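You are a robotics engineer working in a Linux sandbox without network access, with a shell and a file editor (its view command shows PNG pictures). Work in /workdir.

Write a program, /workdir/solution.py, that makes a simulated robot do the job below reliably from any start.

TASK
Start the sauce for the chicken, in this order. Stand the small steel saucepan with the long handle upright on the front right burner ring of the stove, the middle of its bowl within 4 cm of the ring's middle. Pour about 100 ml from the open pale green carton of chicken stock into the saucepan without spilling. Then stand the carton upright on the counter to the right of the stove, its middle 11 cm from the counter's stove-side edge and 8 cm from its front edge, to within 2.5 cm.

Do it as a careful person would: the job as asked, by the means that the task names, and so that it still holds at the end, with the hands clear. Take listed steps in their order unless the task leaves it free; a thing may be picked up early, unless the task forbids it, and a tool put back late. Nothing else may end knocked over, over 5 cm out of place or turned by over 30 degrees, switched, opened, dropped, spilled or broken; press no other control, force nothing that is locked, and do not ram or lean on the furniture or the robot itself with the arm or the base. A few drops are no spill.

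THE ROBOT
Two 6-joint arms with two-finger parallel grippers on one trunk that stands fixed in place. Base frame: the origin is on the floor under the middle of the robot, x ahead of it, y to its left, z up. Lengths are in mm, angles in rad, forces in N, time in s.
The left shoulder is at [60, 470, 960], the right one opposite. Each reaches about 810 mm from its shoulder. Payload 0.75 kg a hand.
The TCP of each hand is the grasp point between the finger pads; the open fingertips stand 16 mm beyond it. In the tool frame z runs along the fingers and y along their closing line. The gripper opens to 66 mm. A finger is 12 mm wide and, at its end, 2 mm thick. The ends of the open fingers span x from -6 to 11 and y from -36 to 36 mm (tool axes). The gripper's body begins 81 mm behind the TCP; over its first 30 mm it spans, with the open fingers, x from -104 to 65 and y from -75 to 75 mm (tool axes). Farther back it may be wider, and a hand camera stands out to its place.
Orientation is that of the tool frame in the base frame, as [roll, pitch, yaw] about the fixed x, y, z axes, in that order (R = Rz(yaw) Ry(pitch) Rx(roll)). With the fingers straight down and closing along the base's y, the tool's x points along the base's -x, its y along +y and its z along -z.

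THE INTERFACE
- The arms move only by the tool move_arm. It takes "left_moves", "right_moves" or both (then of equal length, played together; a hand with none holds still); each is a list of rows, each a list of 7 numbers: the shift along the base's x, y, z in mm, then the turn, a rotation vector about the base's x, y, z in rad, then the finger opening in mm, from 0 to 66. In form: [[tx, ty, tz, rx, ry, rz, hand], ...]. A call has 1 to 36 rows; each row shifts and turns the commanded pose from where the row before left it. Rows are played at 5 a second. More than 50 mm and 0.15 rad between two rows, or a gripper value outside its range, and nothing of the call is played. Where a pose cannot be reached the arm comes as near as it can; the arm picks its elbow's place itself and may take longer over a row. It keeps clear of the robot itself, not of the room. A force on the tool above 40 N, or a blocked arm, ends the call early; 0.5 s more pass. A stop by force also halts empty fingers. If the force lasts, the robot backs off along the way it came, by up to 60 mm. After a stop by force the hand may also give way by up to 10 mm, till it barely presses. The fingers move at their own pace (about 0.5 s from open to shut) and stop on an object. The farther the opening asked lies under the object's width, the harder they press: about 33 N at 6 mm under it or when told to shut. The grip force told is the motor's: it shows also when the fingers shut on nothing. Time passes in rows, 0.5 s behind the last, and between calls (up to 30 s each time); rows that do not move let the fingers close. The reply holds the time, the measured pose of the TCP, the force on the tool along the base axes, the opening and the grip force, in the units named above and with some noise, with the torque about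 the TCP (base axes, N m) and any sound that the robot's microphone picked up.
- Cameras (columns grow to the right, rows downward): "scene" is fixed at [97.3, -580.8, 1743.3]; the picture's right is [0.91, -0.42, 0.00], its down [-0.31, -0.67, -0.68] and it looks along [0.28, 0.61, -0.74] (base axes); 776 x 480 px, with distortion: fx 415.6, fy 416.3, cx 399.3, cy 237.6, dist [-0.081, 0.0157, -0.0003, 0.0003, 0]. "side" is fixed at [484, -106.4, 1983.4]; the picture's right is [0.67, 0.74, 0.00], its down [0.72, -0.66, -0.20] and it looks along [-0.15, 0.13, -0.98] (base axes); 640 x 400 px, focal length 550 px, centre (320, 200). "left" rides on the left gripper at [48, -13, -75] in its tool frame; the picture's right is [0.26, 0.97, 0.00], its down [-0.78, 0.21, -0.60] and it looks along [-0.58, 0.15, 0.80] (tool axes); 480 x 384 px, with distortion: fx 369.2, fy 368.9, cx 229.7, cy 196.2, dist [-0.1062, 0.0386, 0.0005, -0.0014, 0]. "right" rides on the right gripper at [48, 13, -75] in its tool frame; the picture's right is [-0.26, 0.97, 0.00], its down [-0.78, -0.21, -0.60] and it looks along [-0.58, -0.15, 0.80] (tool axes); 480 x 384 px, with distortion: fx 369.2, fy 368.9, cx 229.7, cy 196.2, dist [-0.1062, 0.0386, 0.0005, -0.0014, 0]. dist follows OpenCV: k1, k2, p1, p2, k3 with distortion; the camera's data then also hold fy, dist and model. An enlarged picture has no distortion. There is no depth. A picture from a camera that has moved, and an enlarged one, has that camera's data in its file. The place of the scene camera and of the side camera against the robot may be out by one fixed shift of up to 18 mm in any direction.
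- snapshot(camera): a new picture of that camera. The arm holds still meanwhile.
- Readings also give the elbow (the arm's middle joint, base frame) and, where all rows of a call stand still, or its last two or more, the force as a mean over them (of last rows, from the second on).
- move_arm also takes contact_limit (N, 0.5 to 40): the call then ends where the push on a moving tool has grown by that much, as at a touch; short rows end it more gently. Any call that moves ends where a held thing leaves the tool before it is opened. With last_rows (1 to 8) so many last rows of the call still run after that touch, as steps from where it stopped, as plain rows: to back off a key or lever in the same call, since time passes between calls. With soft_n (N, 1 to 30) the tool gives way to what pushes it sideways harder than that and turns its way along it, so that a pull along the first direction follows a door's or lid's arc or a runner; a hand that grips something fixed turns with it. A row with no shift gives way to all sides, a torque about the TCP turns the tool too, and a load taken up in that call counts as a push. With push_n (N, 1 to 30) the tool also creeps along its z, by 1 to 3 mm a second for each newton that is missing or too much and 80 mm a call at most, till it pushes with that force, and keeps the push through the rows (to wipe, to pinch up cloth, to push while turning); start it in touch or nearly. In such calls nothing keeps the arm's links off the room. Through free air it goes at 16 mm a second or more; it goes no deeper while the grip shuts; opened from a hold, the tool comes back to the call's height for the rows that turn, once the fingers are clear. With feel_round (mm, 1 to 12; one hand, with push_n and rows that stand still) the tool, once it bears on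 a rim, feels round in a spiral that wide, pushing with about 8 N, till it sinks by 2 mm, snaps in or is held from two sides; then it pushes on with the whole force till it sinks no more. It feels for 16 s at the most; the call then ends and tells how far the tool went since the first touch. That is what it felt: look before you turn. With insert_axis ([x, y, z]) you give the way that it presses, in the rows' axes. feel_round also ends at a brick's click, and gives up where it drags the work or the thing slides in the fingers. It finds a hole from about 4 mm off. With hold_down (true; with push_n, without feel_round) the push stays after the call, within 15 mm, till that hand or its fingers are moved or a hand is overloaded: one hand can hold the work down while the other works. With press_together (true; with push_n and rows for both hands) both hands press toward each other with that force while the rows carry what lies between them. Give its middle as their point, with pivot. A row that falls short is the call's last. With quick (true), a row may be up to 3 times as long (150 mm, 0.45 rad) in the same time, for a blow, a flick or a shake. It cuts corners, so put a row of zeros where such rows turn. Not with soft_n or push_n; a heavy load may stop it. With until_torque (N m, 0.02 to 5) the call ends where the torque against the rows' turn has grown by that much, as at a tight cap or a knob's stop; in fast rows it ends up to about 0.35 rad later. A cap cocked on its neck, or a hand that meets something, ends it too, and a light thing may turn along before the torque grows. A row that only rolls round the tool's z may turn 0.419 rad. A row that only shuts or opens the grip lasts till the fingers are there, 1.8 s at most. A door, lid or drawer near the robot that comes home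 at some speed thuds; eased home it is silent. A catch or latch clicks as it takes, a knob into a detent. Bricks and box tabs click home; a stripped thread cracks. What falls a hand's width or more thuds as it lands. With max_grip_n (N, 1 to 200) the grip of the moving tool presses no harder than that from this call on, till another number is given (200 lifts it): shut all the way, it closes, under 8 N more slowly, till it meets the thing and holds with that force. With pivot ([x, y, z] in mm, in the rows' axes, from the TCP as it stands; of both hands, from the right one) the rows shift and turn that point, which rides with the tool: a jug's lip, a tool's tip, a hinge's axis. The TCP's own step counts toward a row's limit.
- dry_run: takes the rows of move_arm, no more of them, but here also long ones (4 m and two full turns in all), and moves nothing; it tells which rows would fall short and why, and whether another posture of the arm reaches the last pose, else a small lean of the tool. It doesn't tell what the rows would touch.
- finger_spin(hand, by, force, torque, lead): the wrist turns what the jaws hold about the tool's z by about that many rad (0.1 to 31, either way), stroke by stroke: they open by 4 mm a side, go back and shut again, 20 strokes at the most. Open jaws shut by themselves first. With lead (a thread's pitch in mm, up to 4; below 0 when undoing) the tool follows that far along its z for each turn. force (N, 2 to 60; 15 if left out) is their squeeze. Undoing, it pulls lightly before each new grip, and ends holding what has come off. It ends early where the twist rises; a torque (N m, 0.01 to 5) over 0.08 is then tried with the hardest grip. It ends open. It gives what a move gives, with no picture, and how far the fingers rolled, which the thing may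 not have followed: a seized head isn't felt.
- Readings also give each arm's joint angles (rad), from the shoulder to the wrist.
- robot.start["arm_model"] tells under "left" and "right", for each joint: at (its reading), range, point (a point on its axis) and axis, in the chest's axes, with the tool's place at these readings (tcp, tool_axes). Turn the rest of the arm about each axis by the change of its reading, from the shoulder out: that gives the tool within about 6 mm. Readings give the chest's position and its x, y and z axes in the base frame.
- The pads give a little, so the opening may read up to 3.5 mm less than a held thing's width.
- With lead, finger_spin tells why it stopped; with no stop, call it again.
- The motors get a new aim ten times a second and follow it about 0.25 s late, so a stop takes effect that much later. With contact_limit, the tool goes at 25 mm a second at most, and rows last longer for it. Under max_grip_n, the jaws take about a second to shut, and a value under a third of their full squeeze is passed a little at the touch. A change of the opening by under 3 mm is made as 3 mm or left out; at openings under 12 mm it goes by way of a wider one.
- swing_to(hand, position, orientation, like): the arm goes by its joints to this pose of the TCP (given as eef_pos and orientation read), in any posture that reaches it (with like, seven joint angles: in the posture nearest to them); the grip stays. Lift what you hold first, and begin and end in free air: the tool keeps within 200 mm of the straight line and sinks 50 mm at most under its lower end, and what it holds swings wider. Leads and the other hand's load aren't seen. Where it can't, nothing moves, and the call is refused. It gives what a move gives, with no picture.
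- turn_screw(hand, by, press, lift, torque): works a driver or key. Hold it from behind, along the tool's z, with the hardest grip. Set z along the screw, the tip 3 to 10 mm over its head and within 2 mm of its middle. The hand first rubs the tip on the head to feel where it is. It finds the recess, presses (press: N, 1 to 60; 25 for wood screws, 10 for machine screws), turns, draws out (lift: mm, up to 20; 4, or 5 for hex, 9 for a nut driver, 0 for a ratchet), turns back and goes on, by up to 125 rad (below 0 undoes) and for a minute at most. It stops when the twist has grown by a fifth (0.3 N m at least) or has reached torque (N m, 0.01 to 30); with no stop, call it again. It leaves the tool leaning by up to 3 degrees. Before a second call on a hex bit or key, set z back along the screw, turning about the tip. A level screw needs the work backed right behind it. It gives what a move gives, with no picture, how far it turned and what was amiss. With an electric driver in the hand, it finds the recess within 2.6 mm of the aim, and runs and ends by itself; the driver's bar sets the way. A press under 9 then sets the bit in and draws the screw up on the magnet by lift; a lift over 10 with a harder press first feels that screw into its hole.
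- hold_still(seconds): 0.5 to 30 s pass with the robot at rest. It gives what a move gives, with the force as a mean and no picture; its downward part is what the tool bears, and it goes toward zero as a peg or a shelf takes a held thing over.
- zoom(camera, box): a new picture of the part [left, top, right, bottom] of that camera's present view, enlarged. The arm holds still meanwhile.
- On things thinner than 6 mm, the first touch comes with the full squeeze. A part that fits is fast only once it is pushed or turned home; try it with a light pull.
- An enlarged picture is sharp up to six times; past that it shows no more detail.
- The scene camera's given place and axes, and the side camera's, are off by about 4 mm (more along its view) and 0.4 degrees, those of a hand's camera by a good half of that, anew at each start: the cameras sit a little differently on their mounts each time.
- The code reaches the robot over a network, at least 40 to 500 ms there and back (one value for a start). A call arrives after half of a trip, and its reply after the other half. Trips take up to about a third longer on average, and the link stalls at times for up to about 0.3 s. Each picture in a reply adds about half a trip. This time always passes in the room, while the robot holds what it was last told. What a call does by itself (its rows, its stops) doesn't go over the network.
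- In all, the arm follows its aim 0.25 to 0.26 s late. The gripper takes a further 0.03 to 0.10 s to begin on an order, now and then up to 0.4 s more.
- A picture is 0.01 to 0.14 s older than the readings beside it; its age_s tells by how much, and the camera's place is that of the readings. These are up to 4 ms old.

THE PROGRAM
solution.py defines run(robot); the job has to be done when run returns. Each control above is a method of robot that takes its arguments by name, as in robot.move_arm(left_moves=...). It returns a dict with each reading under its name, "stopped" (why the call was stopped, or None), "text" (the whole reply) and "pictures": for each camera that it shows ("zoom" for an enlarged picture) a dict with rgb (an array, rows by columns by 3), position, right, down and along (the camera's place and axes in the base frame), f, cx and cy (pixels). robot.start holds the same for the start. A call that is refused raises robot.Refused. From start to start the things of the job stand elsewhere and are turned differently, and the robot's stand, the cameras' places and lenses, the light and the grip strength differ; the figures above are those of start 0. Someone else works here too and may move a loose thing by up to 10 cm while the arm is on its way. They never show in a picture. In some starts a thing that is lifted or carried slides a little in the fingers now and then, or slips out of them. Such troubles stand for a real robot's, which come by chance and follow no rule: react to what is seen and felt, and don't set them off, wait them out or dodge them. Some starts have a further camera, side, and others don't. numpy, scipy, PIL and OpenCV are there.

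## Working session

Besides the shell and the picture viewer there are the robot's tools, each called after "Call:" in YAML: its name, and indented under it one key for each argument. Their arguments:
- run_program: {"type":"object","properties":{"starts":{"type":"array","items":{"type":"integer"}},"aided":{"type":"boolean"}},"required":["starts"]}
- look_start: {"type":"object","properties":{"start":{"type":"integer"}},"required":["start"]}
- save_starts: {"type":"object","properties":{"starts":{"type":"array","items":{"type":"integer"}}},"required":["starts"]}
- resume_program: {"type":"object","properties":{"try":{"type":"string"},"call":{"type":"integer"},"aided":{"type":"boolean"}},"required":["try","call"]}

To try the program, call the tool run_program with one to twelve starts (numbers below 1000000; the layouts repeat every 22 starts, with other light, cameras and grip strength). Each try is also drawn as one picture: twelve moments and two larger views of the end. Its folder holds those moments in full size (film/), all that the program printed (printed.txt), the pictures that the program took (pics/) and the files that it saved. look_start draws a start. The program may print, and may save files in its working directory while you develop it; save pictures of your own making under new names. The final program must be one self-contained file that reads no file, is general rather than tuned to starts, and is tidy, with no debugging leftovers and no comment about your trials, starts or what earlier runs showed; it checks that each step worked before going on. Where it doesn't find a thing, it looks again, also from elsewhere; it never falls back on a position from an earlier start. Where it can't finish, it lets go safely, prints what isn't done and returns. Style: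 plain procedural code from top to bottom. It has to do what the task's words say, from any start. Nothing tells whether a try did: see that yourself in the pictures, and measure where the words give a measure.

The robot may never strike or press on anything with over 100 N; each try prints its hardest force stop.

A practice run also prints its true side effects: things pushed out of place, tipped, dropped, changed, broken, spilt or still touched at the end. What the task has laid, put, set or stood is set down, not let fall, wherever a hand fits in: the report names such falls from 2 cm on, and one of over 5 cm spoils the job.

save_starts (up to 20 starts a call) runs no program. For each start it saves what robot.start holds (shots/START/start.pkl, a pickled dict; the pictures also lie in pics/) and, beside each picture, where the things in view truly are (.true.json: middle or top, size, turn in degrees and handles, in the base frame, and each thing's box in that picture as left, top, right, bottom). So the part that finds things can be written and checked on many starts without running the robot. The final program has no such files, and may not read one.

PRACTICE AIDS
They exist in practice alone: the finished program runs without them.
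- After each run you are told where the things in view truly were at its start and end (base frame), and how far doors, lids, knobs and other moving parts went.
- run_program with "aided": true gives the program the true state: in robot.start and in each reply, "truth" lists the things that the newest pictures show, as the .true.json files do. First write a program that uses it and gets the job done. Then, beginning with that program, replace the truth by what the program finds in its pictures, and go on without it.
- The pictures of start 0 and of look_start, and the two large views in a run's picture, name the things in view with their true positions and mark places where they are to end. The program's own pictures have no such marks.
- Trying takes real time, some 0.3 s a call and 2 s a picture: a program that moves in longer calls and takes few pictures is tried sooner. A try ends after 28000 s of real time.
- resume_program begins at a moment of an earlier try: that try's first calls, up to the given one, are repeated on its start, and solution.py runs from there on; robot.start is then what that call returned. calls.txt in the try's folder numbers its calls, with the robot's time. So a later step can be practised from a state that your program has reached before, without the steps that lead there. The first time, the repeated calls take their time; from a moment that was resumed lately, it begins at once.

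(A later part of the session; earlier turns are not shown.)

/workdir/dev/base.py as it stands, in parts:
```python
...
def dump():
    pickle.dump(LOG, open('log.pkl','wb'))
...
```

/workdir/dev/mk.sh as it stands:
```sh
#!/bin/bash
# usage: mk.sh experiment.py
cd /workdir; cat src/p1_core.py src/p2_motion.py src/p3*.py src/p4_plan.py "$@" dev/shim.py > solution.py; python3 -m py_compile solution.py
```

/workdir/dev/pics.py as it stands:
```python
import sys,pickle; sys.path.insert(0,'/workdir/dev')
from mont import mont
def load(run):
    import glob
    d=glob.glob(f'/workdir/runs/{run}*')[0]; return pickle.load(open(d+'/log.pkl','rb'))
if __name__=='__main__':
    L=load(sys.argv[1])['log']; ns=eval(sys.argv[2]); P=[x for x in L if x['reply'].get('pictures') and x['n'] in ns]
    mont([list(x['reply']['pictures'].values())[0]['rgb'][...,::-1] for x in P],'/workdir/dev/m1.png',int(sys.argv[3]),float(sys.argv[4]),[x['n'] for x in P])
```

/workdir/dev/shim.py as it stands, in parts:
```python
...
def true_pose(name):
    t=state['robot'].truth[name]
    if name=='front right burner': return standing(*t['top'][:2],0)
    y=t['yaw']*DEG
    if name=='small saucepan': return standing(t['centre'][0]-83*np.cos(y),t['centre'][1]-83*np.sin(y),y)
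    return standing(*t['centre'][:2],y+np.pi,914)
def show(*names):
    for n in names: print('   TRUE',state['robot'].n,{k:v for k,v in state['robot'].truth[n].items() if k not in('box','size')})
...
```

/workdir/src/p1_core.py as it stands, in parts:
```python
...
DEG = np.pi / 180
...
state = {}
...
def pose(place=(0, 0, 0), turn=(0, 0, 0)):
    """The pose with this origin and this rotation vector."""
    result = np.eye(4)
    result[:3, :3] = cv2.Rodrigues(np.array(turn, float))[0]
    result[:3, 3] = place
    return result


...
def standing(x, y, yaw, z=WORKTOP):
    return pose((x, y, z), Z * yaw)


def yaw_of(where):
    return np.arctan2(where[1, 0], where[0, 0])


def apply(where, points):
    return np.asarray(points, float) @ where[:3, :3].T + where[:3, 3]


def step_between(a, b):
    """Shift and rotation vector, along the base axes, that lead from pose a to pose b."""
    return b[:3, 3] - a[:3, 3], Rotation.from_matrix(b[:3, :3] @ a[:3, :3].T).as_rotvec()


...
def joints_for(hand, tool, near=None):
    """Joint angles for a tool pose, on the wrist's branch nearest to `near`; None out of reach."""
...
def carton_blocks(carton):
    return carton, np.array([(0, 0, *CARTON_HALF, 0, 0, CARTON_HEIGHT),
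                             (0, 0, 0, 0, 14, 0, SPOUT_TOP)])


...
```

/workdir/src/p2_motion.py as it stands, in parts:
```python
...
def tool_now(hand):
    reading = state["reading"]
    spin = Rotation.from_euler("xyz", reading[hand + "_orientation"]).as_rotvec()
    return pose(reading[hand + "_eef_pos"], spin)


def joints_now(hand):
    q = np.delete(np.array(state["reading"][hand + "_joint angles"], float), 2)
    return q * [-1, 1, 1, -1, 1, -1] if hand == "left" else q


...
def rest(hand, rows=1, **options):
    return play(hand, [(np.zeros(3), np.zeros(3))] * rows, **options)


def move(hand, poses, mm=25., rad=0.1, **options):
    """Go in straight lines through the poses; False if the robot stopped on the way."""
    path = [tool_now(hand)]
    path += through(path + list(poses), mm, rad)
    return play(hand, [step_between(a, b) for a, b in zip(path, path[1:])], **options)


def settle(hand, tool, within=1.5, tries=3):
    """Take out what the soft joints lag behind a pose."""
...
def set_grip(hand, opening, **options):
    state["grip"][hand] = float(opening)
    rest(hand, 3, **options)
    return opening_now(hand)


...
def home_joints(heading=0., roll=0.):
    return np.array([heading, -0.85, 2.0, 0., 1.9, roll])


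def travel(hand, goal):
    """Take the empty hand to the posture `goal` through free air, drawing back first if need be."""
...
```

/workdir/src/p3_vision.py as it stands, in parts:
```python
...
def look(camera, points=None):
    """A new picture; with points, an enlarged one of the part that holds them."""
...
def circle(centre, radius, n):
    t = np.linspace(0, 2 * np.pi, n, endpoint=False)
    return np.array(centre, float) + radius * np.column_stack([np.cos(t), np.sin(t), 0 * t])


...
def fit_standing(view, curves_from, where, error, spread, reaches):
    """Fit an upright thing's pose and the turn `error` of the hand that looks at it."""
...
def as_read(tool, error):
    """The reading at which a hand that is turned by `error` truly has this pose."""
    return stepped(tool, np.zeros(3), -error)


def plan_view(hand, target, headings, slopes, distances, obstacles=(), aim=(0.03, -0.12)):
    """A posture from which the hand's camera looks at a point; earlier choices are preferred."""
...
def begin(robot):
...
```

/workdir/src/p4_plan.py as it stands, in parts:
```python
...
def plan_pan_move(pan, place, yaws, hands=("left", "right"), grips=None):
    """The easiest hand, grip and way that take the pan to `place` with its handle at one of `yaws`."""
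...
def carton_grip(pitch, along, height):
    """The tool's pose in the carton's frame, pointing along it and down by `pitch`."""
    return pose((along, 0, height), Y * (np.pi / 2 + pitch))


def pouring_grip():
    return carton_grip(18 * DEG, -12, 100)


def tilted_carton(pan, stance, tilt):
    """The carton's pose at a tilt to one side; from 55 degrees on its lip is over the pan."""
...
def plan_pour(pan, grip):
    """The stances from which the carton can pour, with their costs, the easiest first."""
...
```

View /workdir/start0/pics/000_scene.png

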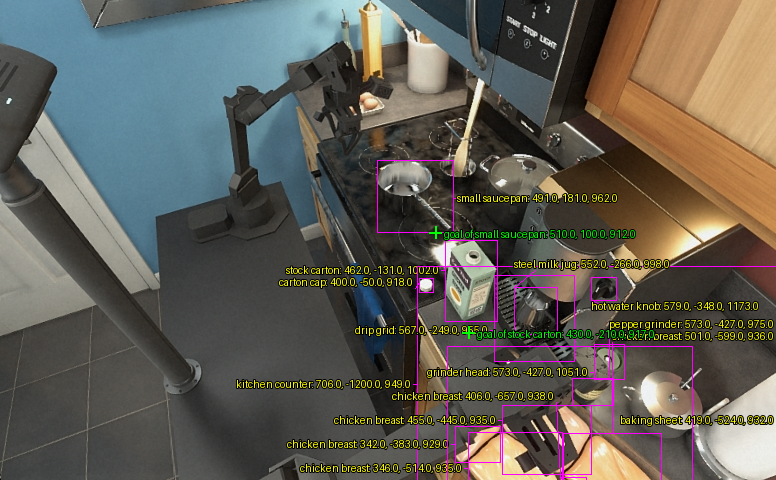

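```bash
cd /workdir && cat dev/e4.py dev/geo.py dev/t2.py dev/t3.py dev/mont.py; head -30 runs/006_start2/printed.txt; cat shots/0/pics/000_scene.true.json | python3 -c "
import json,sys
d=json.load(sys.stdin)
for t in (d if isinstance(d,list) else d.get('things',d)): print(t)" | cut -c1-260; nproc
```

```text
def tag(t): state['tag']=t
def rim_grip(az,lean,depth=14):
    return turn(Z*az)@pose((PAN_RADIUS-3,0,PAN_HEIGHT-depth),X*lean)@turn(Y*np.pi)@turn(Z*np.pi/2)
def run(robot):
    begin(robot)
    state.update(stove=true_pose('front right burner'),pan=true_pose('small saucepan'),carton=true_pose('stock carton'))
    for hand in ('left','right'):
        q=joints_for(hand,pose((330,470 if hand=='left' else -470,1200),Y*(115*DEG))@turn(Z*0))
        q=joints_for(hand,turn(Z*0)@pose((200,(470 if hand=='left' else -470)+(-1 if hand=='left' else 1)*330,1200),Z*(-1 if hand=='left' else 1)*70*DEG)@turn(Y*150*DEG))
        travel(hand,q); tag('fingers '+hand)
        for g in (66,44,22,66): set_grip(hand,g); look(hand)
        travel(hand,home_joints())
    hand='left'
    def hg(r,pitch,dz=0): return pose((r,0,handle_height(r)))@turn(Y*(np.pi+pitch*DEG))@pose(Z*dz)
    for name,grip in [('r98',hg(98,0)),('r110 p45',hg(110,45)),('r105 deep',hg(105,0,20)),('r100 p45 deep',hg(100,45,15)),('rim',rim_grip(90*DEG,0)),('rim lean',rim_grip(70*DEG,0,22)@turn(Y*30*DEG))]:
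        pan=state['pan']
        q=joints_for(hand,pose(Z*60)@pan@grip)
        if q is None: print(name,'no'); continue
        travel(hand,q); settle(hand,pose(Z*60)@pan@grip)
        tag(name); look(hand)
        move(hand,[pan@grip],mm=12,contact_limit=15); settle(hand,pan@grip)
        print(name,'width',set_grip(hand,0),state['reading'][hand+'_grasp_force']); look(hand); show('small saucepan')
        T=tool_now(hand); move(hand,[pose(Z*40)@T],mm=8); rest(hand,8); print('   ',step_between(T,tool_now(hand))[0],step_between(T,tool_now(hand))[1]/DEG)
        look(hand); show('small saucepan')
        move(hand,[T],mm=5); set_grip(hand,50); move(hand,[pose(Z*60)@tool_now(hand)]); set_grip(hand,66)
        look('scene'); state['pan']=true_pose('small saucepan')
import pickle, json, glob, numpy as np, cv2
from scipy.spatial.transform import Rotation as Rot
np.set_printoptions(precision=3, suppress=True, linewidth=200)
def axes(c):
    u,s,vt=np.linalg.svd(np.column_stack([c['right'],c['down'],c['along']])); return u@vt
def project(c,P):
    Q=(np.asarray(P,float)-c['position'])@axes(c)
    x=Q[...,0]/Q[...,2]; y=Q[...,1]/Q[...,2]
    if 'dist' in c:
        k1,k2,p1,p2,k3=c['dist']; r2=x*x+y*y; k=1+r2*(k1+r2*(k2+r2*k3))
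        x,y=x*k+2*p1*x*y+p2*(r2+2*x*x), y*k+p1*(r2+2*y*y)+2*p2*x*y
    return np.stack([c['cx']-.5+c['f']*x,c['cy']-.5+c.get('fy',c['f'])*y],-1)
def ray(c,uv):
    uv=np.asarray(uv,float).reshape(-1,1,2)+.5
    K=np.array([[c['f'],0,c['cx']],[0,c.get('fy',c['f']),c['cy']],[0,0,1]])
    n=cv2.undistortPointsIter(uv,K,np.array(c.get('dist',np.zeros(5)),float),None,None,(3,30,1e-6)).reshape(-1,2)
    d=np.column_stack([n,np.ones(len(n))])@axes(c).T
    return d/np.linalg.norm(d,axis=1,keepdims=True)
def onplane(c,uv,val,ax=2):
    d=ray(c,uv); return c['position']+d*((val-c['position'][ax])/d[:,ax])[:,None]
def rect(c,x0,x1,y0,y1,z,s=1.0):
    # rows: x descending (far at top), columns: y descending (left at left)
    X,Y=np.meshgrid(np.arange(x1,x0,-s),np.arange(y1,y0,-s),indexing='ij')
    uv=project(c,np.stack([X,Y,np.full_like(X,z,dtype=float)],-1)).astype(np.float32)
    return cv2.remap(c['rgb'],uv[...,0],uv[...,1],cv2.INTER_CUBIC)
def shot(s):
    d=pickle.load(open(f'/workdir/shots/{s}/start.pkl','rb')); T={}
    for f in glob.glob(f'/workdir/shots/{s}/pics/*.true.json'):
        for t in json.load(open(f))['things']: T[t['name']]=t
    return d,T
def save(f,rgb): cv2.imwrite(f,np.ascontiguousarray(rgb[...,::-1]))
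def loadpic(path):
    c=json.load(open(path[:-4]+'.json')); c={k:(np.array(v,float) if isinstance(v,list) else v) for k,v in c.items()}
    c['rgb']=cv2.imread(path)[...,::-1].copy(); return c
from scipy.optimize import least_squares
def rot(v): return Rot.from_rotvec(v).as_matrix()
def moved(c,x):
    A=rot(x[3:6])@axes(c); d=dict(c); d.update(position=c['position']+x[:3],right=A[:,0],down=A[:,1],along=A[:,2]); return d
def circ(c,r,n=72,t0=0,t1=2*np.pi):
    t=np.linspace(t0,t1,n,endpoint=False); return np.asarray(c,float)+np.c_[r*np.cos(t),r*np.sin(t),0*t], np.c_[-np.sin(t),np.cos(t),0*t]
def draw(im,c,P,col=(255,0,0),closed=True):
    cv2.polylines(im,[np.int32(project(c,P)*16)],closed,col,1,cv2.LINE_AA,4)
def ridge_find(c,P,T,reach):
    g=cv2.GaussianBlur(c['rgb'].astype(np.float32).mean(2),(0,0),0.8); u=project(c,P); t=project(c,P+T)-u; t/=np.linalg.norm(t,axis=1,keepdims=True); n=np.c_[-t[:,1],t[:,0]]
    s=np.arange(-reach-3,reach+3.1,0.5); pr=0
    for k in (-2,0,2):
        q=(u[:,None]+k*t[:,None]+s[None,:,None]*n[:,None]).astype(np.float32); pr=pr+cv2.remap(g,q[...,0],q[...,1],cv2.INTER_LINEAR,borderMode=cv2.BORDER_REPLICATE)/3
    r=pr[:,6:-6]-np.maximum(pr[:,:-12],pr[:,12:]); r2=pr[:,6:-6]-(pr[:,:-12]+pr[:,12:])/2; i=(np.minimum(r*2,r2)).argmax(1); w=np.clip(r[np.arange(len(i)),i]/10-0.3,0,1)
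    return u+n*s[6:-6][i][:,None],n,w
RINGS=[(0,0,105),(0,0,63),(0,370,85),(0,370,51),(260,380,75),(260,380,45)]
def fit_cam(c,B,sp=12,sr=0.008,reach=(20,12,6,3,2),rings=RINGS):
    P,T=map(np.vstack,zip(*[circ(B+[x,y,0],r,int(r)) for x,y,r in rings])); x=np.zeros(6)
    for re in reach:
        u,n,w=ridge_find(moved(c,x),P,T,re)
        f=lambda x: np.r_[w*((project(moved(c,x),P)-u)*n).sum(1),x[:3]/sp,x[3:]/sr]
        o=least_squares(f,x,loss='cauchy',f_scale=max(re/4,0.7),x_scale=[1,1,1,.003,.003,.003]); x=o.x
    return x,P,u,n,w
import sys,time; sys.path.insert(0,'/workdir/dev')
from geo import shot
exec(''.join(open(f'/workdir/src/{n}.py').read() for n in ('p1_core','p2_motion','p4_plan')))
np.set_printoptions(precision=2, suppress=True, linewidth=200)
def truth_state(T):
    B=T['front right burner']['top']; p=T['small saucepan']; c=T['stock carton']; y=p['yaw']*DEG
    state.update(stove=standing(B[0],B[1],0),pan=standing(p['centre'][0]-83*np.cos(y),p['centre'][1]-83*np.sin(y),y),carton=standing(*c['centre'][:2],c['yaw']*DEG+np.pi))
if __name__=='__main__':
  for s in range(22):
    d,T=shot(s); truth_state(T); state['reading']=d
    if s==0:
        for h in ('left','right'): print(step_between(tool_now(h),tool_pose(h,joints_now(h))), joints_for(h,tool_now(h))-joints_now(h), tool_pose(h,home_joints())[:3,3])
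    t=time.time(); out=[]
    for yaws in ([(a*DEG,0) for a in (75,90)],[(a*DEG,0) for a in (90,110,130,150,170,185)]):
        cost,pl=plan_pan_move(state['pan'],state['stove'][:2,3],yaws)
        if pl is None: out.append('none'); continue
        h,g,w=pl; out.append(f"{cost:.2f} {h} z={g[:3,2]} x={g[0,0]:.0f} end={yaw_of(w[-1])/DEG:.0f}")
    print(s,state['stove'][:2,3],state['pan'][:2,3].round(),round(yaw_of(state['pan'])/DEG),out,round(time.time()-t,1))
import sys; sys.path.insert(0,'/workdir/dev')
from t2 import *
for B,off in [((510,100),0),((560,150),0),((560,150),18),((610,0),0),((510,-100),0),((460,-350),0)]:
    state['stove']=standing(*B,0)
    for psi in (90,130,185):
        o=plan_pour(standing(B[0]-off*.63,B[1]-off*.78,psi*DEG),pouring_grip())
        print(B,off,psi,round(np.arctan2(B[1]+470,B[0]-60)/DEG),' '.join(f'{round(h/DEG)}/{s}/{k}:{c:.1f}' for c,(h,s,k) in o[:9]))
import sys, cv2, numpy as np
def mont(files, out, cols, scale=1.0, labels=None):
    ims=[cv2.imread(f) if isinstance(f,str) else f for f in files]
    h=max(i.shape[0] for i in ims); w=max(i.shape[1] for i in ims)
    rows=(len(ims)+cols-1)//cols
    M=np.zeros((rows*h,cols*w,3),np.uint8)
    for k,i in enumerate(ims):
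        i=i.copy()
        if labels: cv2.putText(i,str(labels[k]),(5,22),0,0.7,(0,255,255),2)
        M[k//cols*h:k//cols*h+i.shape[0],k%cols*w:k%cols*w+i.shape[1]]=i
    if scale!=1: M=cv2.resize(M,None,fx=scale,fy=scale,interpolation=cv2.INTER_AREA if scale<1 else cv2.INTER_CUBIC)
    cv2.imwrite(out,M)
if __name__=='__main__':
    mont(sys.argv[4:],sys.argv[1],int(sys.argv[2]),float(sys.argv[3]),[f.split('/')[-1][:-4] for f in sys.argv[4:]])
r98 width 10.1 33.4
   TRUE 34 {'name': 'small saucepan', 'centre': [500.0, 326.0, 962.0], 'yaw': 90.0, 'tilt': 0, 'foot_top_z': [912.0, 1011.0], 'handles': [[500.0, 425.0, 997.0]]}
    [-0.5 -0.1 32.7] [ 0.16  0.98 -1.03]
   TRUE 37 {'name': 'small saucepan', 'centre': [498.0, 332.0, 984.0], 'yaw': 88.0, 'tilt': 9, 'foot_top_z': [908.0, 1060.0], 'handles': [[500.0, 424.0, 1035.0]]}
r110 p45 width 11.7 32.9
   TRUE 53 {'name': 'small saucepan', 'centre': [495.0, 321.0, 960.0], 'yaw': 88.0, 'tilt': 5, 'foot_top_z': [895.0, 1026.0], 'handles': [[497.0, 423.0, 988.0]]}
    [-0.6 -1.5 19.8] [ 0.48  2.48 -0.46]
   TRUE 56 {'name': 'small saucepan', 'centre': [494.0, 320.0, 980.0], 'yaw': 88.0, 'tilt': 4, 'foot_top_z': [918.0, 1041.0], 'handles': [[498.0, 421.0, 1009.0]]}
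r105 deep width 8.1 33.1
   TRUE 71 {'name': 'small saucepan', 'centre': [495.0, 316.0, 962.0], 'yaw': 87.0, 'tilt': 0, 'foot_top_z': [912.0, 1011.0], 'handles': [[500.0, 415.0, 997.0]]}
    [ 1.  -0.6 30.8] [0.35 1.07 0.23]
   TRUE 74 {'name': 'small saucepan', 'centre': [496.0, 320.0, 992.0], 'yaw': 88.0, 'tilt': 13, 'foot_top_z': [907.0, 1076.0], 'handles': [[499.0, 409.0, 1048.0]]}
STOP 86 stopped in row 4 (left hand): the force on the tool changed by as much as was asked; the commanded pose now lies on the row's line, as far along as the tool got
TEXT 86 ["stopped in row 4 (left hand): the force on the tool changed by as much as was asked; the commanded pose now lies on the row's line, as far along as the tool got"]
r100 p45 deep width 0.0 25.8
   TRUE 88 {'name': 'small saucepan', 'centre': [493.0, 313.0, 962.0], 'yaw': 90.0, 'tilt': 0, 'foot_top_z': [912.0, 1011.0], 'handles': [[493.0, 413.0, 997.0]]}
    [ 2.5 -1.  29.3] [ 0.01  1.14 -0.04]
   TRUE 91 {'name': 'small saucepan', 'centre': [493.0, 313.0, 962.0], 'yaw': 90.0, 'tilt': 0, 'foot_top_z': [912.0, 1011.0], 'handles': [[493.0, 413.0, 997.0]]}
rim width 2.7 32.9
   TRUE 107 {'name': 'small saucepan', 'centre': [490.0, 315.0, 962.0], 'yaw': 91.0, 'tilt': 0, 'foot_top_z': [912.0, 1012.0], 'handles': [[489.0, 414.0, 998.0]]}
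    [-1.  -0.2 29.2] [0.8  1.37 0.01]
   TRUE 110 {'name': 'small saucepan', 'centre': [487.0, 315.0, 985.0], 'yaw': 91.0, 'tilt': 4, 'foot_top_z': [930.0, 1041.0], 'handles': [[488.0, 415.0, 1021.0]]}
rim lean width 6.6 32.8
   TRUE 125 {'name': 'small saucepan', 'centre': [486.0, 313.0, 962.0], 'yaw': 91.0, 'tilt': 0, 'foot_top_z': [912.0, 1012.0], 'handles': [[484.0, 412.0, 998.0]]}
    [ 0.7  1.2 24.5] [1.04 2.59 0.97]
   TRUE 128 {'name': 'small saucepan', 'centre': [492.0, 307.0, 969.0], 'yaw': 87.0, 'tilt': 10, 'foot_top_z': [891.0, 1047.0], 'handles': [[502.0, 410.0, 992.0]]}
{'name': 'small saucepan', 'centre': [491.0, 181.0, 962.0], 'size': [320.0, 154.0, 99.0], 'yaw': -87.0, 'tilt': 0, 'foot_top_z': [912.0, 1011.0], 'handles': [[497.0, 82.0, 997.0]], 'box': [377, 160, 453, 232]}
{'name': 'front right burner', 'top': [510.0, 100.0, 912.0], 'size': [210.0, 210.0], 'yaw': -90.0}
{'name': 'stock carton', 'centre': [462.0, -131.0, 1002.0], 'size': [90.0, 58.0, 177.0], 'yaw': -90.0, 'tilt': 0, 'foot_top_z': [914.0, 1091.0], 'box': [445, 240, 497, 321]}
{'name': 'kitchen counter', 'centre': [706.0, -1200.0, 949.0], 'size': [2200.0, 708.0, 130.0], 'yaw': -90.0, 'tilt': 0, 'foot_top_z': [884.0, 1014.0], 'box': [417, 266, 807, 501]}
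{'name': 'chicken breast', 'centre': [346.0, -514.0, 935.0], 'corners': [[407.0, -554.0, 933.0], [367.0, -429.0, 929.0], [283.0, -453.0, 926.0], [334.0, -621.0, 929.0]], 'top_z': 954.0, 'box': [468, 432, 562, 500]}
{'name': 'chicken breast', 'centre': [342.0, -383.0, 929.0], 'corners': [[433.0, -349.0, 932.0], [434.0, -325.0, 924.0], [258.0, -380.0, 928.0], [283.0, -440.0, 927.0]], 'top_z': 942.0, 'box': [455, 426, 500, 462]}
{'name': 'baking sheet', 'centre': [419.0, -524.0, 932.0], 'size': [420.0, 265.0, 25.0], 'yaw': -72.0, 'tilt': 2, 'foot_top_z': [914.0, 951.0], 'box': [447, 346, 692, 500]}
{'name': 'chicken breast', 'centre': [455.0, -445.0, 935.0], 'corners': [[524.0, -500.0, 934.0], [473.0, -357.0, 928.0], [386.0, -408.0, 929.0], [419.0, -527.0, 932.0]], 'top_z': 954.0, 'box': [502, 405, 591, 474]}
{'name': 'grinder head', 'centre': [573.0, -427.0, 1051.0], 'handles': [[573.0, -427.0, 1050.0]], 'moves': 'turns', 'axis': [0.0, 0.0, 1.0], 'pivot': [573.0, -427.0, 913.0], 'now': 0.0, 'shut_open': [0.0, 360.0], 'box': [594, 344, 624, 379]}
{'name': 'hot water knob', 'centre': [579.0, -348.0, 1173.0], 'handles': [[569.0, -348.0, 1173.0]], 'moves': 'turns', 'axis': [1.0, 0.0, 0.0], 'pivot': [590.0, -348.0, 1173.0], 'now': 0.0, 'shut_open': [0.0, 90.0], 'box': [591, 277, 616, 300]}
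{'name': 'chicken breast', 'centre': [406.0, -657.0, 938.0], 'corners': [[466.0, -698.0, 936.0], [428.0, -554.0, 932.0], [343.0, -628.0, 934.0], [371.0, -734.0, 941.0]], 'top_z': 956.0, 'box': [560, 477, 586, 498]}
{'name': 'chicken breast', 'centre': [501.0, -599.0, 936.0], 'corners': [[562.0, -641.0, 934.0], [530.0, -514.0, 934.0], [432.0, -544.0, 935.0], [481.0, -701.0, 931.0]], 'top_z': 953.0, 'box': [563, 433, 661, 498]}
{'name': 'pepper grinder', 'centre': [573.0, -427.0, 975.0], 'size': [61.0, 61.0, 122.0], 'yaw': -38.0, 'tilt': 0, 'foot_top_z': [914.0, 1036.0], 'box': [572, 378, 613, 405]}
{'name': 'steel milk jug', 'centre': [552.0, -266.0, 998.0], 'size': [95.0, 68.0, 82.0], 'yaw': -85.0, 'tilt': 0, 'foot_top_z': [957.0, 1039.0], 'box': [514, 287, 557, 334]}
{'name': 'carton cap', 'centre': [400.0, -50.0, 918.0], 'size': [31.0, 31.0, 13.0], 'yaw': -90.0, 'tilt': 0, 'foot_top_z': [912.0, 925.0], 'box': [419, 278, 433, 292]}
{'name': 'drip grid', 'centre': [567.0, -249.0, 955.0], 'size': [224.0, 130.0, 3.0], 'yaw': -90.0, 'tilt': 0, 'foot_top_z': [954.0, 957.0], 'box': [494, 275, 574, 361]}
2
```

```bash
cd /workdir && cat > dev/e5.py <<'EOF'
def tag(t): state['tag']=t
def run(robot):
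    begin(robot)
    state.update(stove=true_pose('front right burner'),pan=true_pose('small saucepan'),carton=true_pose('stock carton'))
    pan=state['pan']; B=state['stove'][:2,3]
    cost,(hand,grip,way)=plan_pan_move(pan,B,[(a*DEG,0) for a in (90,110,130,150,170,185)])
    travel(hand,joints_for(hand,pose(Z*55)@pan@grip)); settle(hand,pose(Z*55)@pan@grip)
    move(hand,[pan@grip],mm=12); settle(hand,pan@grip)
    print('width',set_grip(hand,0),state['reading'][hand+'_grasp_force'])
    move(hand,[way[0]@grip],mm=8)
    move(hand,[w@grip for w in way],mm=20,rad=.12)
    end=pose(-Z*25)@way[-1]
    for k in range(6):
        move(hand,[pose(-Z*6)@tool_now(hand)],mm=3)
        if tool_now(hand)[2,3]<(end@grip)[2,3]: break
    set_grip(hand,50); move(hand,[pose(Z*45)@tool_now(hand)])
    tag('pan left'); look(hand); show('small saucepan'); pan=state['pan']=true_pose('small saucepan')
    set_grip(hand,66)
    travel(hand,home_joints())
    h='right'; carton=state['carton']; G1=carton_grip(50*DEG,10,137); err=np.zeros(3)
    tag('carton')
    offs=[(-75,40,85),(-50,22,72),(-5,0,55)]
    travel(h,joints_for(h,carton@pose(offs[0])@G1))
    for i,o in enumerate(offs):
        T=as_read(carton@pose(o)@G1,err); move(h,[T]); settle(h,T)
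        v=look(h); s=.05 if i==0 else .012
        carton,err,n,sh=fit_standing(v,carton_curves,carton,err,[10,10,6,.03,s,s,s/2],(25,16,10,6,3,2) if i==0 else (12,6,3,2))
        print(i,carton[:3,3],yaw_of(carton)/DEG,err/DEG,n,sh)
    carton=carton@pose((0,-2.5,0))
    for z in (55,40,0):
        T=as_read(carton@pose((0,0,z))@G1,err); move(h,[T],mm=6)
        if z: settle(h,T)
        print(z,step_between(T,tool_now(h))[0])
    print('width',set_grip(h,0),state['reading'][h+'_grasp_force']); look(h); show('stock carton')
    held=np.linalg.inv(carton)@tool_now(h)
    stage=state['stove']@standing(-100,-262,0*DEG,2)
    up=pose(Z*20)
    move(h,[up@carton@held],mm=6); look(h); show('stock carton'); print(tool_now(h)[:3,3],(up@carton@held)[:3,3],state['reading'][h+'_wrist_force'])
    move(h,[up@pose((-40,0,0))@carton@held,up@stage@held],mm=10,rad=.07); look(h); show('stock carton')
    move(h,[stage@held],mm=4); look(h); show('stock carton'); print(tool_now(h)[:3,3],(stage@held)[:3,3],state['reading'][h+'_wrist_force'])
    set_grip(h,66); look(h); show('stock carton')
    here=tool_now(h)@np.linalg.inv(G1); G2=pouring_grip()
    move(h,[here@G2],mm=6,rad=.05); settle(h,here@G2); look(h); show('stock carton'); print(joints_now(h))
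    print('width',set_grip(h,0),state['reading'][h+'_grasp_force']); look(h); show('stock carton')
    state['carton']=None
    o=plan_pour(pan,G2); print([(round(c,1),round(s[0]/DEG),s[1],s[2]) for c,s in o[:12]])
    stance=[s for c,s in o if s[1]==-1][0]
    places=[tilted_carton(pan,stance,t*DEG) for t in range(0,100,10)]
    busy=[carton_blocks(p) for p in places]
    q=plan_view('left',apply(pan,(0,0,20)),np.array([-70,-50,-90,-30])*DEG,np.array([55,48,62])*DEG,(230,260,200),busy); print(q)
    travel('left',q); tag('empty'); 
    inside=apply(pan,np.vstack([circle((0,0,85),85,12),circle((0,0,0),85,12)]))
    look('left'); look('left',inside); look('scene',inside)
    T=tool_now(h); move(h,[pose(Z*40)@T],mm=8); look(h); show('stock carton')
    move(h,[places[0]@G2],mm=12,rad=.06); look(h); show('stock carton'); print(joints_now(h))
    move(h,[tilted_carton(pan,stance,t*DEG)@G2 for t in range(0,46,5)],mm=12,rad=.06); tag('t45'); look(h); look('left'); show('stock carton')
    pickle.dump({k:v for k,v in state.items() if k!='robot'}|dict(stance=stance),open('st.pkl','wb'))
    print('ready at call',robot.n)
    for t in range(50,92,3):
        move(h,[tilted_carton(pan,stance,t*DEG)@G2],mm=8,rad=.03); rest(h,5); tag(f't{t}'); look('left'); show('stock carton','small saucepan'); print(t,state['reading']['t'],state['reading'][h+'_wrist_force'],state['reading'][h+'_torque'])
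    look('scene',inside)
    move(h,[tilted_carton(pan,stance,t*DEG)@G2 for t in range(85,-1,-5)],mm=12,rad=.1); look('left',inside); look(h)
EOF
dev/mk.sh dev/e5.py
```

```text
(no output)
```

Call:
run_program:
  starts: [0]
  aided: true

```text
start 0: the program crashed; ended at 95 s after 62 calls; force stops 0; side effects: stock is still touched; picture: runs/007_start0/film.png
truly, at the start (base frame, mm): small saucepan middle [491.0, 181.0, 962.0], turned -87.0 degrees; front right burner top [510.0, 100.0, 912.0], turned -90.0 degrees; stock carton middle [462.0, -131.0, 1002.0], turned -90.0 degrees; kitchen counter middle [706.0, -1200.0, 949.0], turned -90.0 degrees; chicken breast middle [346.0, -514.0, 935.0]; chicken breast middle [342.0, -383.0, 929.0]; baking sheet middle [419.0, -524.0, 932.0], turned -72.0 degrees; chicken breast middle [455.0, -445.0, 935.0]; grinder head middle [573.0, -427.0, 1051.0], turned to 0.0 degrees (shut 0.0, open 360.0); hot water knob middle [579.0, -348.0, 1173.0], turned to 0.0 degrees (shut 0.0, open 90.0); chicken breast middle [406.0, -657.0, 938.0]; chicken breast middle [501.0, -599.0, 936.0]; pepper grinder middle [573.0, -427.0, 975.0], turned -38.0 degrees; steel milk jug middle [552.0, -266.0, 998.0], turned -85.0 degrees; carton cap middle [400.0, -50.0, 918.0], turned -90.0 degrees; drip grid middle [567.0, -249.0, 955.0], turned -90.0 degrees
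truly, at the end (base frame, mm): small saucepan middle [558.0, 169.0, 962.0], turned -83.0 degrees; front right burner top [510.0, 100.0, 912.0], turned -90.0 degrees; stock carton middle [401.0, -160.0, 1003.0], turned -177.0 degrees; kitchen counter middle [706.0, -1200.0, 949.0], turned -90.0 degrees; carton cap middle [400.0, -50.0, 918.0], turned -90.0 degrees; steel milk jug middle [552.0, -266.0, 998.0], turned -85.0 degrees; drip grid middle [567.0, -249.0, 955.0], turned -90.0 degrees; drip tray middle [567.0, -249.0, 934.0], turned -90.0 degrees; coffee button middle [589.0, -149.0, 1132.0], slid to -0.0 (shut 0.0, open 2.0); chicken breast middle [342.0, -383.0, 929.0]; espresso power button middle [589.0, -149.0, 1182.0], slid to -0.0 (shut 0.0, open 2.0); chicken breast middle [455.0, -445.0, 935.0]; hot water knob middle [579.0, -348.0, 1173.0], turned to 0.0 degrees (shut 0.0, open 90.0); pepper grinder middle [573.0, -427.0, 975.0], turned -38.0 degrees; grinder head middle [573.0, -427.0, 1051.0], turned to 0.0 degrees (shut 0.0, open 360.0); baking drawer middle [568.0, -322.0, 745.0], slid to 0.0 (shut 0.0, open 420.0)
truly, parts that move: grinder head turns from 0 (shut) to 360 (open) degrees: 0 at the start, 0 to 0 on the way, 0 at the end; hot water knob turns from 0 (shut) to 90 (open) degrees: 0 at the start, 0 to 0 on the way, 0 at the end; coffee button slides from 0 (shut) to 2 (open) mm: -0 at the start, -0 to -0 on the way, -0 at the end; espresso power button slides from 0 (shut) to 2 (open) mm: -0 at the start, -0 to -0 on the way, -0 at the end; baking drawer slides from 0 (shut) to 420 (open) mm: 0 at the start, 0 to 0 on the way, 0 at the end
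width 0.0 22.8
   TRUE 21 {'name': 'small saucepan', 'centre': [558.0, 169.0, 962.0], 'yaw': -83.0, 'tilt': 0, 'foot_top_z': [912.0, 1011.0], 'handles': [[571.0, 71.0, 997.0]]}
0 [ 459.86 -131.04  909.57] 90.90066850696114 [ 1.72 -1.31 -0.67] 100 1.0
1 [ 460.08 -131.27  909.87] 91.21882161799783 [ 1.68 -1.34 -0.69] 93 0.9789473684210527
2 [ 459.7  -133.79  910.43] 90.55870372857183 [ 1.84 -0.96 -0.66] 84 1.0
55 [-0.11  0.17 -0.93]
40 [ 0.59  1.17 -4.33]
0 [-0.91 -0.03 -1.93]
width 56.5 32.3
   TRUE 47 {'name': 'stock carton', 'centre': [463.0, -132.0, 1003.0], 'yaw': -90.0, 'tilt': 0, 'foot_top_z': [914.0, 1091.0]}
   TRUE 49 {'name': 'stock carton', 'centre': [462.0, -133.0, 1017.0], 'yaw': -90.0, 'tilt': 0, 'foot_top_z': [928.0, 1106.0]}
[ 461.2 -125.4 1059.3] [ 461.7 -124.9 1065.4] [-3.8, -2.3, -11.2]
   TRUE 51 {'name': 'stock carton', 'centre': [402.0, -161.0, 1039.0], 'yaw': -178.0, 'tilt': 2, 'foot_top_z': [949.0, 1130.0]}
   TRUE 53 {'name': 'stock carton', 'centre': [406.0, -155.0, 1006.0], 'yaw': -179.0, 'tilt': 3, 'foot_top_z': [915.0, 1097.0]}
[ 419.6 -160.  1054.4] [ 418.87 -161.58 1048.97] [1.5, 3.3, 3.6]
   TRUE 55 {'name': 'stock carton', 'centre': [403.0, -152.0, 1003.0], 'yaw': -179.0, 'tilt': 1, 'foot_top_z': [914.0, 1092.0]}
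   TRUE 60 {'name': 'stock carton', 'centre': [401.0, -157.0, 1003.0], 'yaw': -177.0, 'tilt': 0, 'foot_top_z': [914.0, 1091.0]}
[ 1.12  0.11  2.06 -1.52  1.    2.1 ]
width 56.7 32.6
   TRUE 62 {'name': 'stock carton', 'centre': [401.0, -160.0, 1003.0], 'yaw': -177.0, 'tilt': 2, 'foot_top_z': [914.0, 1093.0]}
[]
Traceback (most recent call last):
  File "solution.py", line 691, in run
    try: _run(spy)
         ~~~~^^^^^
  File "solution.py", line 647, in run
    stance=[s for c,s in o if s[1]==-1][0]
           ~~~~~~~~~~~~~~~~~~~~~~~~~~~~^^^
IndexError: list index out of range
```

```bash
cd /workdir && python3 - <<'EOF'
s=open('dev/e5.py').read()
s=s.replace("""    cost,(hand,grip,way)=plan_pan_move(pan,B,[(a*DEG,0) for a in (90,110,130,150,170,185)])
    travel(hand,joints_for(hand,pose(Z*55)@pan@grip)); settle(hand,pose(Z*55)@pan@grip)
""","""    for k in range(3):
        cost,(hand,grip,way)=plan_pan_move(pan,B,[(a*DEG,0) for a in (90,110,130,150,170,185)])
        travel(hand,joints_for(hand,pose(Z*55)@pan@grip)); settle(hand,pose(Z*55)@pan@grip)
        look('scene'); now=true_pose('small saucepan'); moved=np.linalg.norm(now[:3,3]-pan[:3,3]); pan=state['pan']=now; print('moved',moved)
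        if moved<3: break
""").replace("""    h='right'; carton=state['carton'];""","""    look('scene'); state['carton']=true_pose('stock carton')
    h='right'; carton=state['carton'];""")
open('dev/e5.py','w').write(s)
EOF
dev/mk.sh dev/e5.py
```

```text
(no output)
```

Call:
run_program:
  starts: [0]
  aided: true

```text
start 0: the program ran to its end; ended at 165 s after 119 calls; force stops 0; side effects: stock is still touched; picture: runs/008_start0/film.png
truly, at the start (base frame, mm): small saucepan middle [491.0, 181.0, 962.0], turned -87.0 degrees; front right burner top [510.0, 100.0, 912.0], turned -90.0 degrees; stock carton middle [462.0, -131.0, 1002.0], turned -90.0 degrees; kitchen counter middle [706.0, -1200.0, 949.0], turned -90.0 degrees; chicken breast middle [346.0, -514.0, 935.0]; chicken breast middle [342.0, -383.0, 929.0]; baking sheet middle [419.0, -524.0, 932.0], turned -72.0 degrees; chicken breast middle [455.0, -445.0, 935.0]; grinder head middle [573.0, -427.0, 1051.0], turned to 0.0 degrees (shut 0.0, open 360.0); hot water knob middle [579.0, -348.0, 1173.0], turned to 0.0 degrees (shut 0.0, open 90.0); chicken breast middle [406.0, -657.0, 938.0]; chicken breast middle [501.0, -599.0, 936.0]; pepper grinder middle [573.0, -427.0, 975.0], turned -38.0 degrees; steel milk jug middle [552.0, -266.0, 998.0], turned -85.0 degrees; carton cap middle [400.0, -50.0, 918.0], turned -90.0 degrees; drip grid middle [567.0, -249.0, 955.0], turned -90.0 degrees
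truly, at the end (base frame, mm): small saucepan middle [424.0, 97.0, 962.0], turned -179.0 degrees; front right burner top [510.0, 100.0, 912.0], turned -90.0 degrees; stock carton middle [527.0, -32.0, 1011.0], turned -168.0 degrees; kitchen counter middle [706.0, -1200.0, 949.0], turned -90.0 degrees; carton cap middle [400.0, -50.0, 918.0], turned -90.0 degrees; coffee button middle [589.0, -149.0, 1132.0], slid to -0.0 (shut 0.0, open 2.0); espresso power button middle [589.0, -149.0, 1182.0], slid to -0.0 (shut 0.0, open 2.0); steel milk jug middle [552.0, -266.0, 998.0], turned -85.0 degrees; drip grid middle [567.0, -249.0, 955.0], turned -90.0 degrees; drip tray middle [567.0, -249.0, 934.0], turned -90.0 degrees; wooden spatula middle [714.0, 300.0, 1082.0], turned -90.0 degrees; upright spoon rest middle [690.0, 300.0, 999.0], turned -90.0 degrees; glass pot lid middle [775.0, 90.0, 1048.0], turned -90.0 degrees; steel pot middle [775.0, 90.0, 970.0], turned -70.0 degrees; espresso machine middle [770.0, -249.0, 1086.0], turned -90.0 degrees; hot water knob middle [579.0, -348.0, 1173.0], turned to 0.0 degrees (shut 0.0, open 90.0)
truly, parts that move: grinder head turns from 0 (shut) to 360 (open) degrees: 0 at the start, 0 to 0 on the way, 0 at the end; hot water knob turns from 0 (shut) to 90 (open) degrees: 0 at the start, 0 to 0 on the way, 0 at the end; coffee button slides from 0 (shut) to 2 (open) mm: -0 at the start, -0 to -0 on the way, -0 at the end; espresso power button slides from 0 (shut) to 2 (open) mm: -0 at the start, -0 to -0 on the way, -0 at the end; baking drawer slides from 0 (shut) to 420 (open) mm: 0 at the start, 0 to 0 on the way, 0 at the end
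 -179.0, 'tilt': 0, 'foot_top_z': [912.0, 1011.0], 'handles': [[325.0, 94.0, 997.0]]}
68 135.8 [-2.8, -4.3, -1.5] [0.22, 0.21, -0.08]
   TRUE 97 {'name': 'stock carton', 'centre': [526.0, -3.0, 1058.0], 'yaw': -162.0, 'tilt': 71, 'foot_top_z': [1001.0, 1116.0]}
   TRUE 97 {'name': 'small saucepan', 'centre': [424.0, 97.0, 962.0], 'yaw': -179.0, 'tilt': 0, 'foot_top_z': [912.0, 1011.0], 'handles': [[325.0, 94.0, 997.0]]}
71 139.1 [-0.8, -1.8, -1.4] [0.25, 0.28, 0.36]
   TRUE 100 {'name': 'stock carton', 'centre': [525.0, -5.0, 1055.0], 'yaw': -162.0, 'tilt': 74, 'foot_top_z': [1002.0, 1108.0]}
   TRUE 100 {'name': 'small saucepan', 'centre': [424.0, 97.0, 962.0], 'yaw': -179.0, 'tilt': 0, 'foot_top_z': [912.0, 1011.0], 'handles': [[325.0, 94.0, 997.0]]}
74 142.3 [6.1, 10.7, 0.2] [0.26, 0.33, 0.35]
   TRUE 103 {'name': 'stock carton', 'centre': [526.0, -5.0, 1058.0], 'yaw': -162.0, 'tilt': 77, 'foot_top_z': [1009.0, 1108.0]}
   TRUE 103 {'name': 'small saucepan', 'centre': [424.0, 97.0, 962.0], 'yaw': -179.0, 'tilt': 0, 'foot_top_z': [912.0, 1011.0], 'handles': [[325.0, 94.0, 997.0]]}
77 145.6 [1.5, 2.0, -3.4] [0.23, 0.3, 0.36]
   TRUE 106 {'name': 'stock carton', 'centre': [526.0, -6.0, 1065.0], 'yaw': -162.0, 'tilt': 80, 'foot_top_z': [1020.0, 1110.0]}
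   TRUE 106 {'name': 'small saucepan', 'centre': [424.0, 97.0, 962.0], 'yaw': -179.0, 'tilt': 0, 'foot_top_z': [912.0, 1011.0], 'handles': [[325.0, 94.0, 997.0]]}
80 148.9 [-2.4, -6.7, -4.0] [0.19, 0.27, 0.35]
   TRUE 109 {'name': 'stock carton', 'centre': [526.0, -7.0, 1072.0], 'yaw': -163.0, 'tilt': 83, 'foot_top_z': [1031.0, 1113.0]}
   TRUE 109 {'name': 'small saucepan', 'centre': [424.0, 97.0, 962.0], 'yaw': -179.0, 'tilt': 0, 'foot_top_z': [912.0, 1011.0], 'handles': [[325.0, 94.0, 997.0]]}
83 152.2 [-5.3, -13.9, -3.2] [0.19, 0.23, 0.25]
   TRUE 112 {'name': 'stock carton', 'centre': [526.0, -6.0, 1076.0], 'yaw': -162.0, 'tilt': 86, 'foot_top_z': [1039.0, 1113.0]}
   TRUE 112 {'name': 'small saucepan', 'centre': [424.0, 97.0, 962.0], 'yaw': -179.0, 'tilt': 0, 'foot_top_z': [912.0, 1011.0], 'handles': [[325.0, 94.0, 997.0]]}
86 155.5 [1.0, 1.1, 0.8] [0.16, 0.18, -0.23]
   TRUE 115 {'name': 'stock carton', 'centre': [526.0, -5.0, 1076.0], 'yaw': -162.0, 'tilt': 89, 'foot_top_z': [1044.0, 1108.0]}
   TRUE 115 {'name': 'small saucepan', 'centre': [424.0, 97.0, 962.0], 'yaw': -179.0, 'tilt': 0, 'foot_top_z': [912.0, 1011.0], 'handles': [[325.0, 94.0, 997.0]]}
89 158.9 [-7.4, -15.5, -1.9] [0.11, 0.21, 0.26]
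```

```bash
cd /workdir && grep -v "TRUE.*saucepan" runs/008_start0/printed.txt | cut -c1-150 | sed -n '18,60p'; python3 dev/pics.py 008 'range(64,120)' 5 0.8; python3 - <<'EOF'
import sys; sys.path.insert(0,'dev')
from pics import load
L=load('008')['log']
names=set()
for x in L:
    for t in x['reply'].get('truth') or []: names.add(t['name'])
print(names)
print([ (x['n'],x['tag']) for x in L if x['reply'].get('pictures') and x['n']>62])
EOF
```

```text
[ 1.12  0.12  2.06 -1.53  1.    2.12]
width 56.7 32.8
   TRUE 61 {'name': 'stock carton', 'centre': [399.0, -159.0, 1003.0], 'yaw': -177.0, 'tilt': 1, 'foot_top_z': [914.0, 1092.0]}
[(np.float64(1.7), 12, -1, 0), (np.float64(1.7), 18, -1, 0), (np.float64(1.7), 24, -1, 0), (np.float64(1.7), 12, -1, 22), (np.float64(1.7), 6, -1, 22)
[-0.6   0.56  0.78 -0.07  1.74  0.89]
   TRUE 68 {'name': 'stock carton', 'centre': [399.0, -158.0, 1020.0], 'yaw': -177.0, 'tilt': 1, 'foot_top_z': [931.0, 1110.0]}
   TRUE 70 {'name': 'stock carton', 'centre': [528.0, -38.0, 1047.0], 'yaw': -166.0, 'tilt': 4, 'foot_top_z': [955.0, 1139.0]}
[ 0.95  0.47  1.39 -1.44  0.7   1.69]
   TRUE 73 {'name': 'stock carton', 'centre': [526.0, 0.0, 1055.0], 'yaw': -162.0, 'tilt': 44, 'foot_top_z': [971.0, 1139.0]}
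ready at call 73
   TRUE 76 {'name': 'stock carton', 'centre': [524.0, 2.0, 1056.0], 'yaw': -162.0, 'tilt': 50, 'foot_top_z': [976.0, 1135.0]}
50 116.0 [-10.3, -21.2, -5.2] [0.29, 0.2, 0.38]
   TRUE 79 {'name': 'stock carton', 'centre': [524.0, 1.0, 1057.0], 'yaw': -162.0, 'tilt': 53, 'foot_top_z': [980.0, 1133.0]}
53 119.4 [-4.2, -11.1, -1.9] [0.26, 0.22, 0.39]
   TRUE 82 {'name': 'stock carton', 'centre': [523.0, 1.0, 1054.0], 'yaw': -163.0, 'tilt': 56, 'foot_top_z': [981.0, 1128.0]}
56 122.7 [-5.2, -10.6, -3.1] [0.24, 0.22, 0.11]
   TRUE 85 {'name': 'stock carton', 'centre': [524.0, 1.0, 1057.0], 'yaw': -162.0, 'tilt': 59, 'foot_top_z': [986.0, 1128.0]}
59 125.9 [-4.5, -9.3, -1.5] [0.29, 0.25, 0.2]
   TRUE 88 {'name': 'stock carton', 'centre': [524.0, 0.0, 1058.0], 'yaw': -162.0, 'tilt': 62, 'foot_top_z': [990.0, 1125.0]}
62 129.2 [2.0, 2.7, 1.7] [0.28, 0.27, 0.41]
   TRUE 91 {'name': 'stock carton', 'centre': [525.0, -3.0, 1052.0], 'yaw': -163.0, 'tilt': 66, 'foot_top_z': [988.0, 1116.0]}
65 132.5 [-10.4, -21.1, -5.2] [0.28, 0.25, 0.36]
   TRUE 94 {'name': 'stock carton', 'centre': [526.0, -2.0, 1055.0], 'yaw': -162.0, 'tilt': 68, 'foot_top_z': [995.0, 1116.0]}
68 135.8 [-2.8, -4.3, -1.5] [0.22, 0.21, -0.08]
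   TRUE 97 {'name': 'stock carton', 'centre': [526.0, -3.0, 1058.0], 'yaw': -162.0, 'tilt': 71, 'foot_top_z': [1001.0, 1116.0]}
71 139.1 [-0.8, -1.8, -1.4] [0.25, 0.28, 0.36]
   TRUE 100 {'name': 'stock carton', 'centre': [525.0, -5.0, 1055.0], 'yaw': -162.0, 'tilt': 74, 'foot_top_z': [1002.0, 1108.0]}
74 142.3 [6.1, 10.7, 0.2] [0.26, 0.33, 0.35]
   TRUE 103 {'name': 'stock carton', 'centre': [526.0, -5.0, 1058.0], 'yaw': -162.0, 'tilt': 77, 'foot_top_z': [1009.0, 1108.0]}
77 145.6 [1.5, 2.0, -3.4] [0.23, 0.3, 0.36]
   TRUE 106 {'name': 'stock carton', 'centre': [526.0, -6.0, 1065.0], 'yaw': -162.0, 'tilt': 80, 'foot_top_z': [1020.0, 1110.0]}
80 148.9 [-2.4, -6.7, -4.0] [0.19, 0.27, 0.35]
   TRUE 109 {'name': 'stock carton', 'centre': [526.0, -7.0, 1072.0], 'yaw': -163.0, 'tilt': 83, 'foot_top_z': [1031.0, 1113.0]}
83 152.2 [-5.3, -13.9, -3.2] [0.19, 0.23, 0.25]
   TRUE 112 {'name': 'stock carton', 'centre': [526.0, -6.0, 1076.0], 'yaw': -162.0, 'tilt': 86, 'foot_top_z': [1039.0, 1113.0]}
86 155.5 [1.0, 1.1, 0.8] [0.16, 0.18, -0.23]
   TRUE 115 {'name': 'stock carton', 'centre': [526.0, -5.0, 1076.0], 'yaw': -162.0, 'tilt': 89, 'foot_top_z': [1044.0, 1108.0]}
89 158.9 [-7.4, -15.5, -1.9] [0.11, 0.21, 0.26]
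{'front right burner', 'baking sheet', 'baking drawer', 'hot water knob', 'pepper grinder', 'carton cap', 'stock carton', 'glass pot lid', 'grinder head', 'chicken breast', 'coffee button', 'espresso machine', 'steel milk jug', 'steel pot', 'small saucepan', 'kitchen counter', 'drip tray', 'blue dish towel', 'drip grid', 'upright spoon rest', 'wooden spatula', 'espresso power button'}
[(64, 'empty'), (65, 'empty'), (66, 'empty'), (68, 'empty'), (70, 'empty'), (72, 't45'), (73, 't45'), (76, 't50'), (79, 't53'), (82, 't56'), (85, 't59'), (88, 't62'), (91, 't65'), (94, 't68'), (97, 't71'), (100, 't74'), (103, 't77'), (106, 't80'), (109, 't83'), (112, 't86'), (115, 't89'), (116, 't89'), (118, 't89'), (119, 't89')]
```

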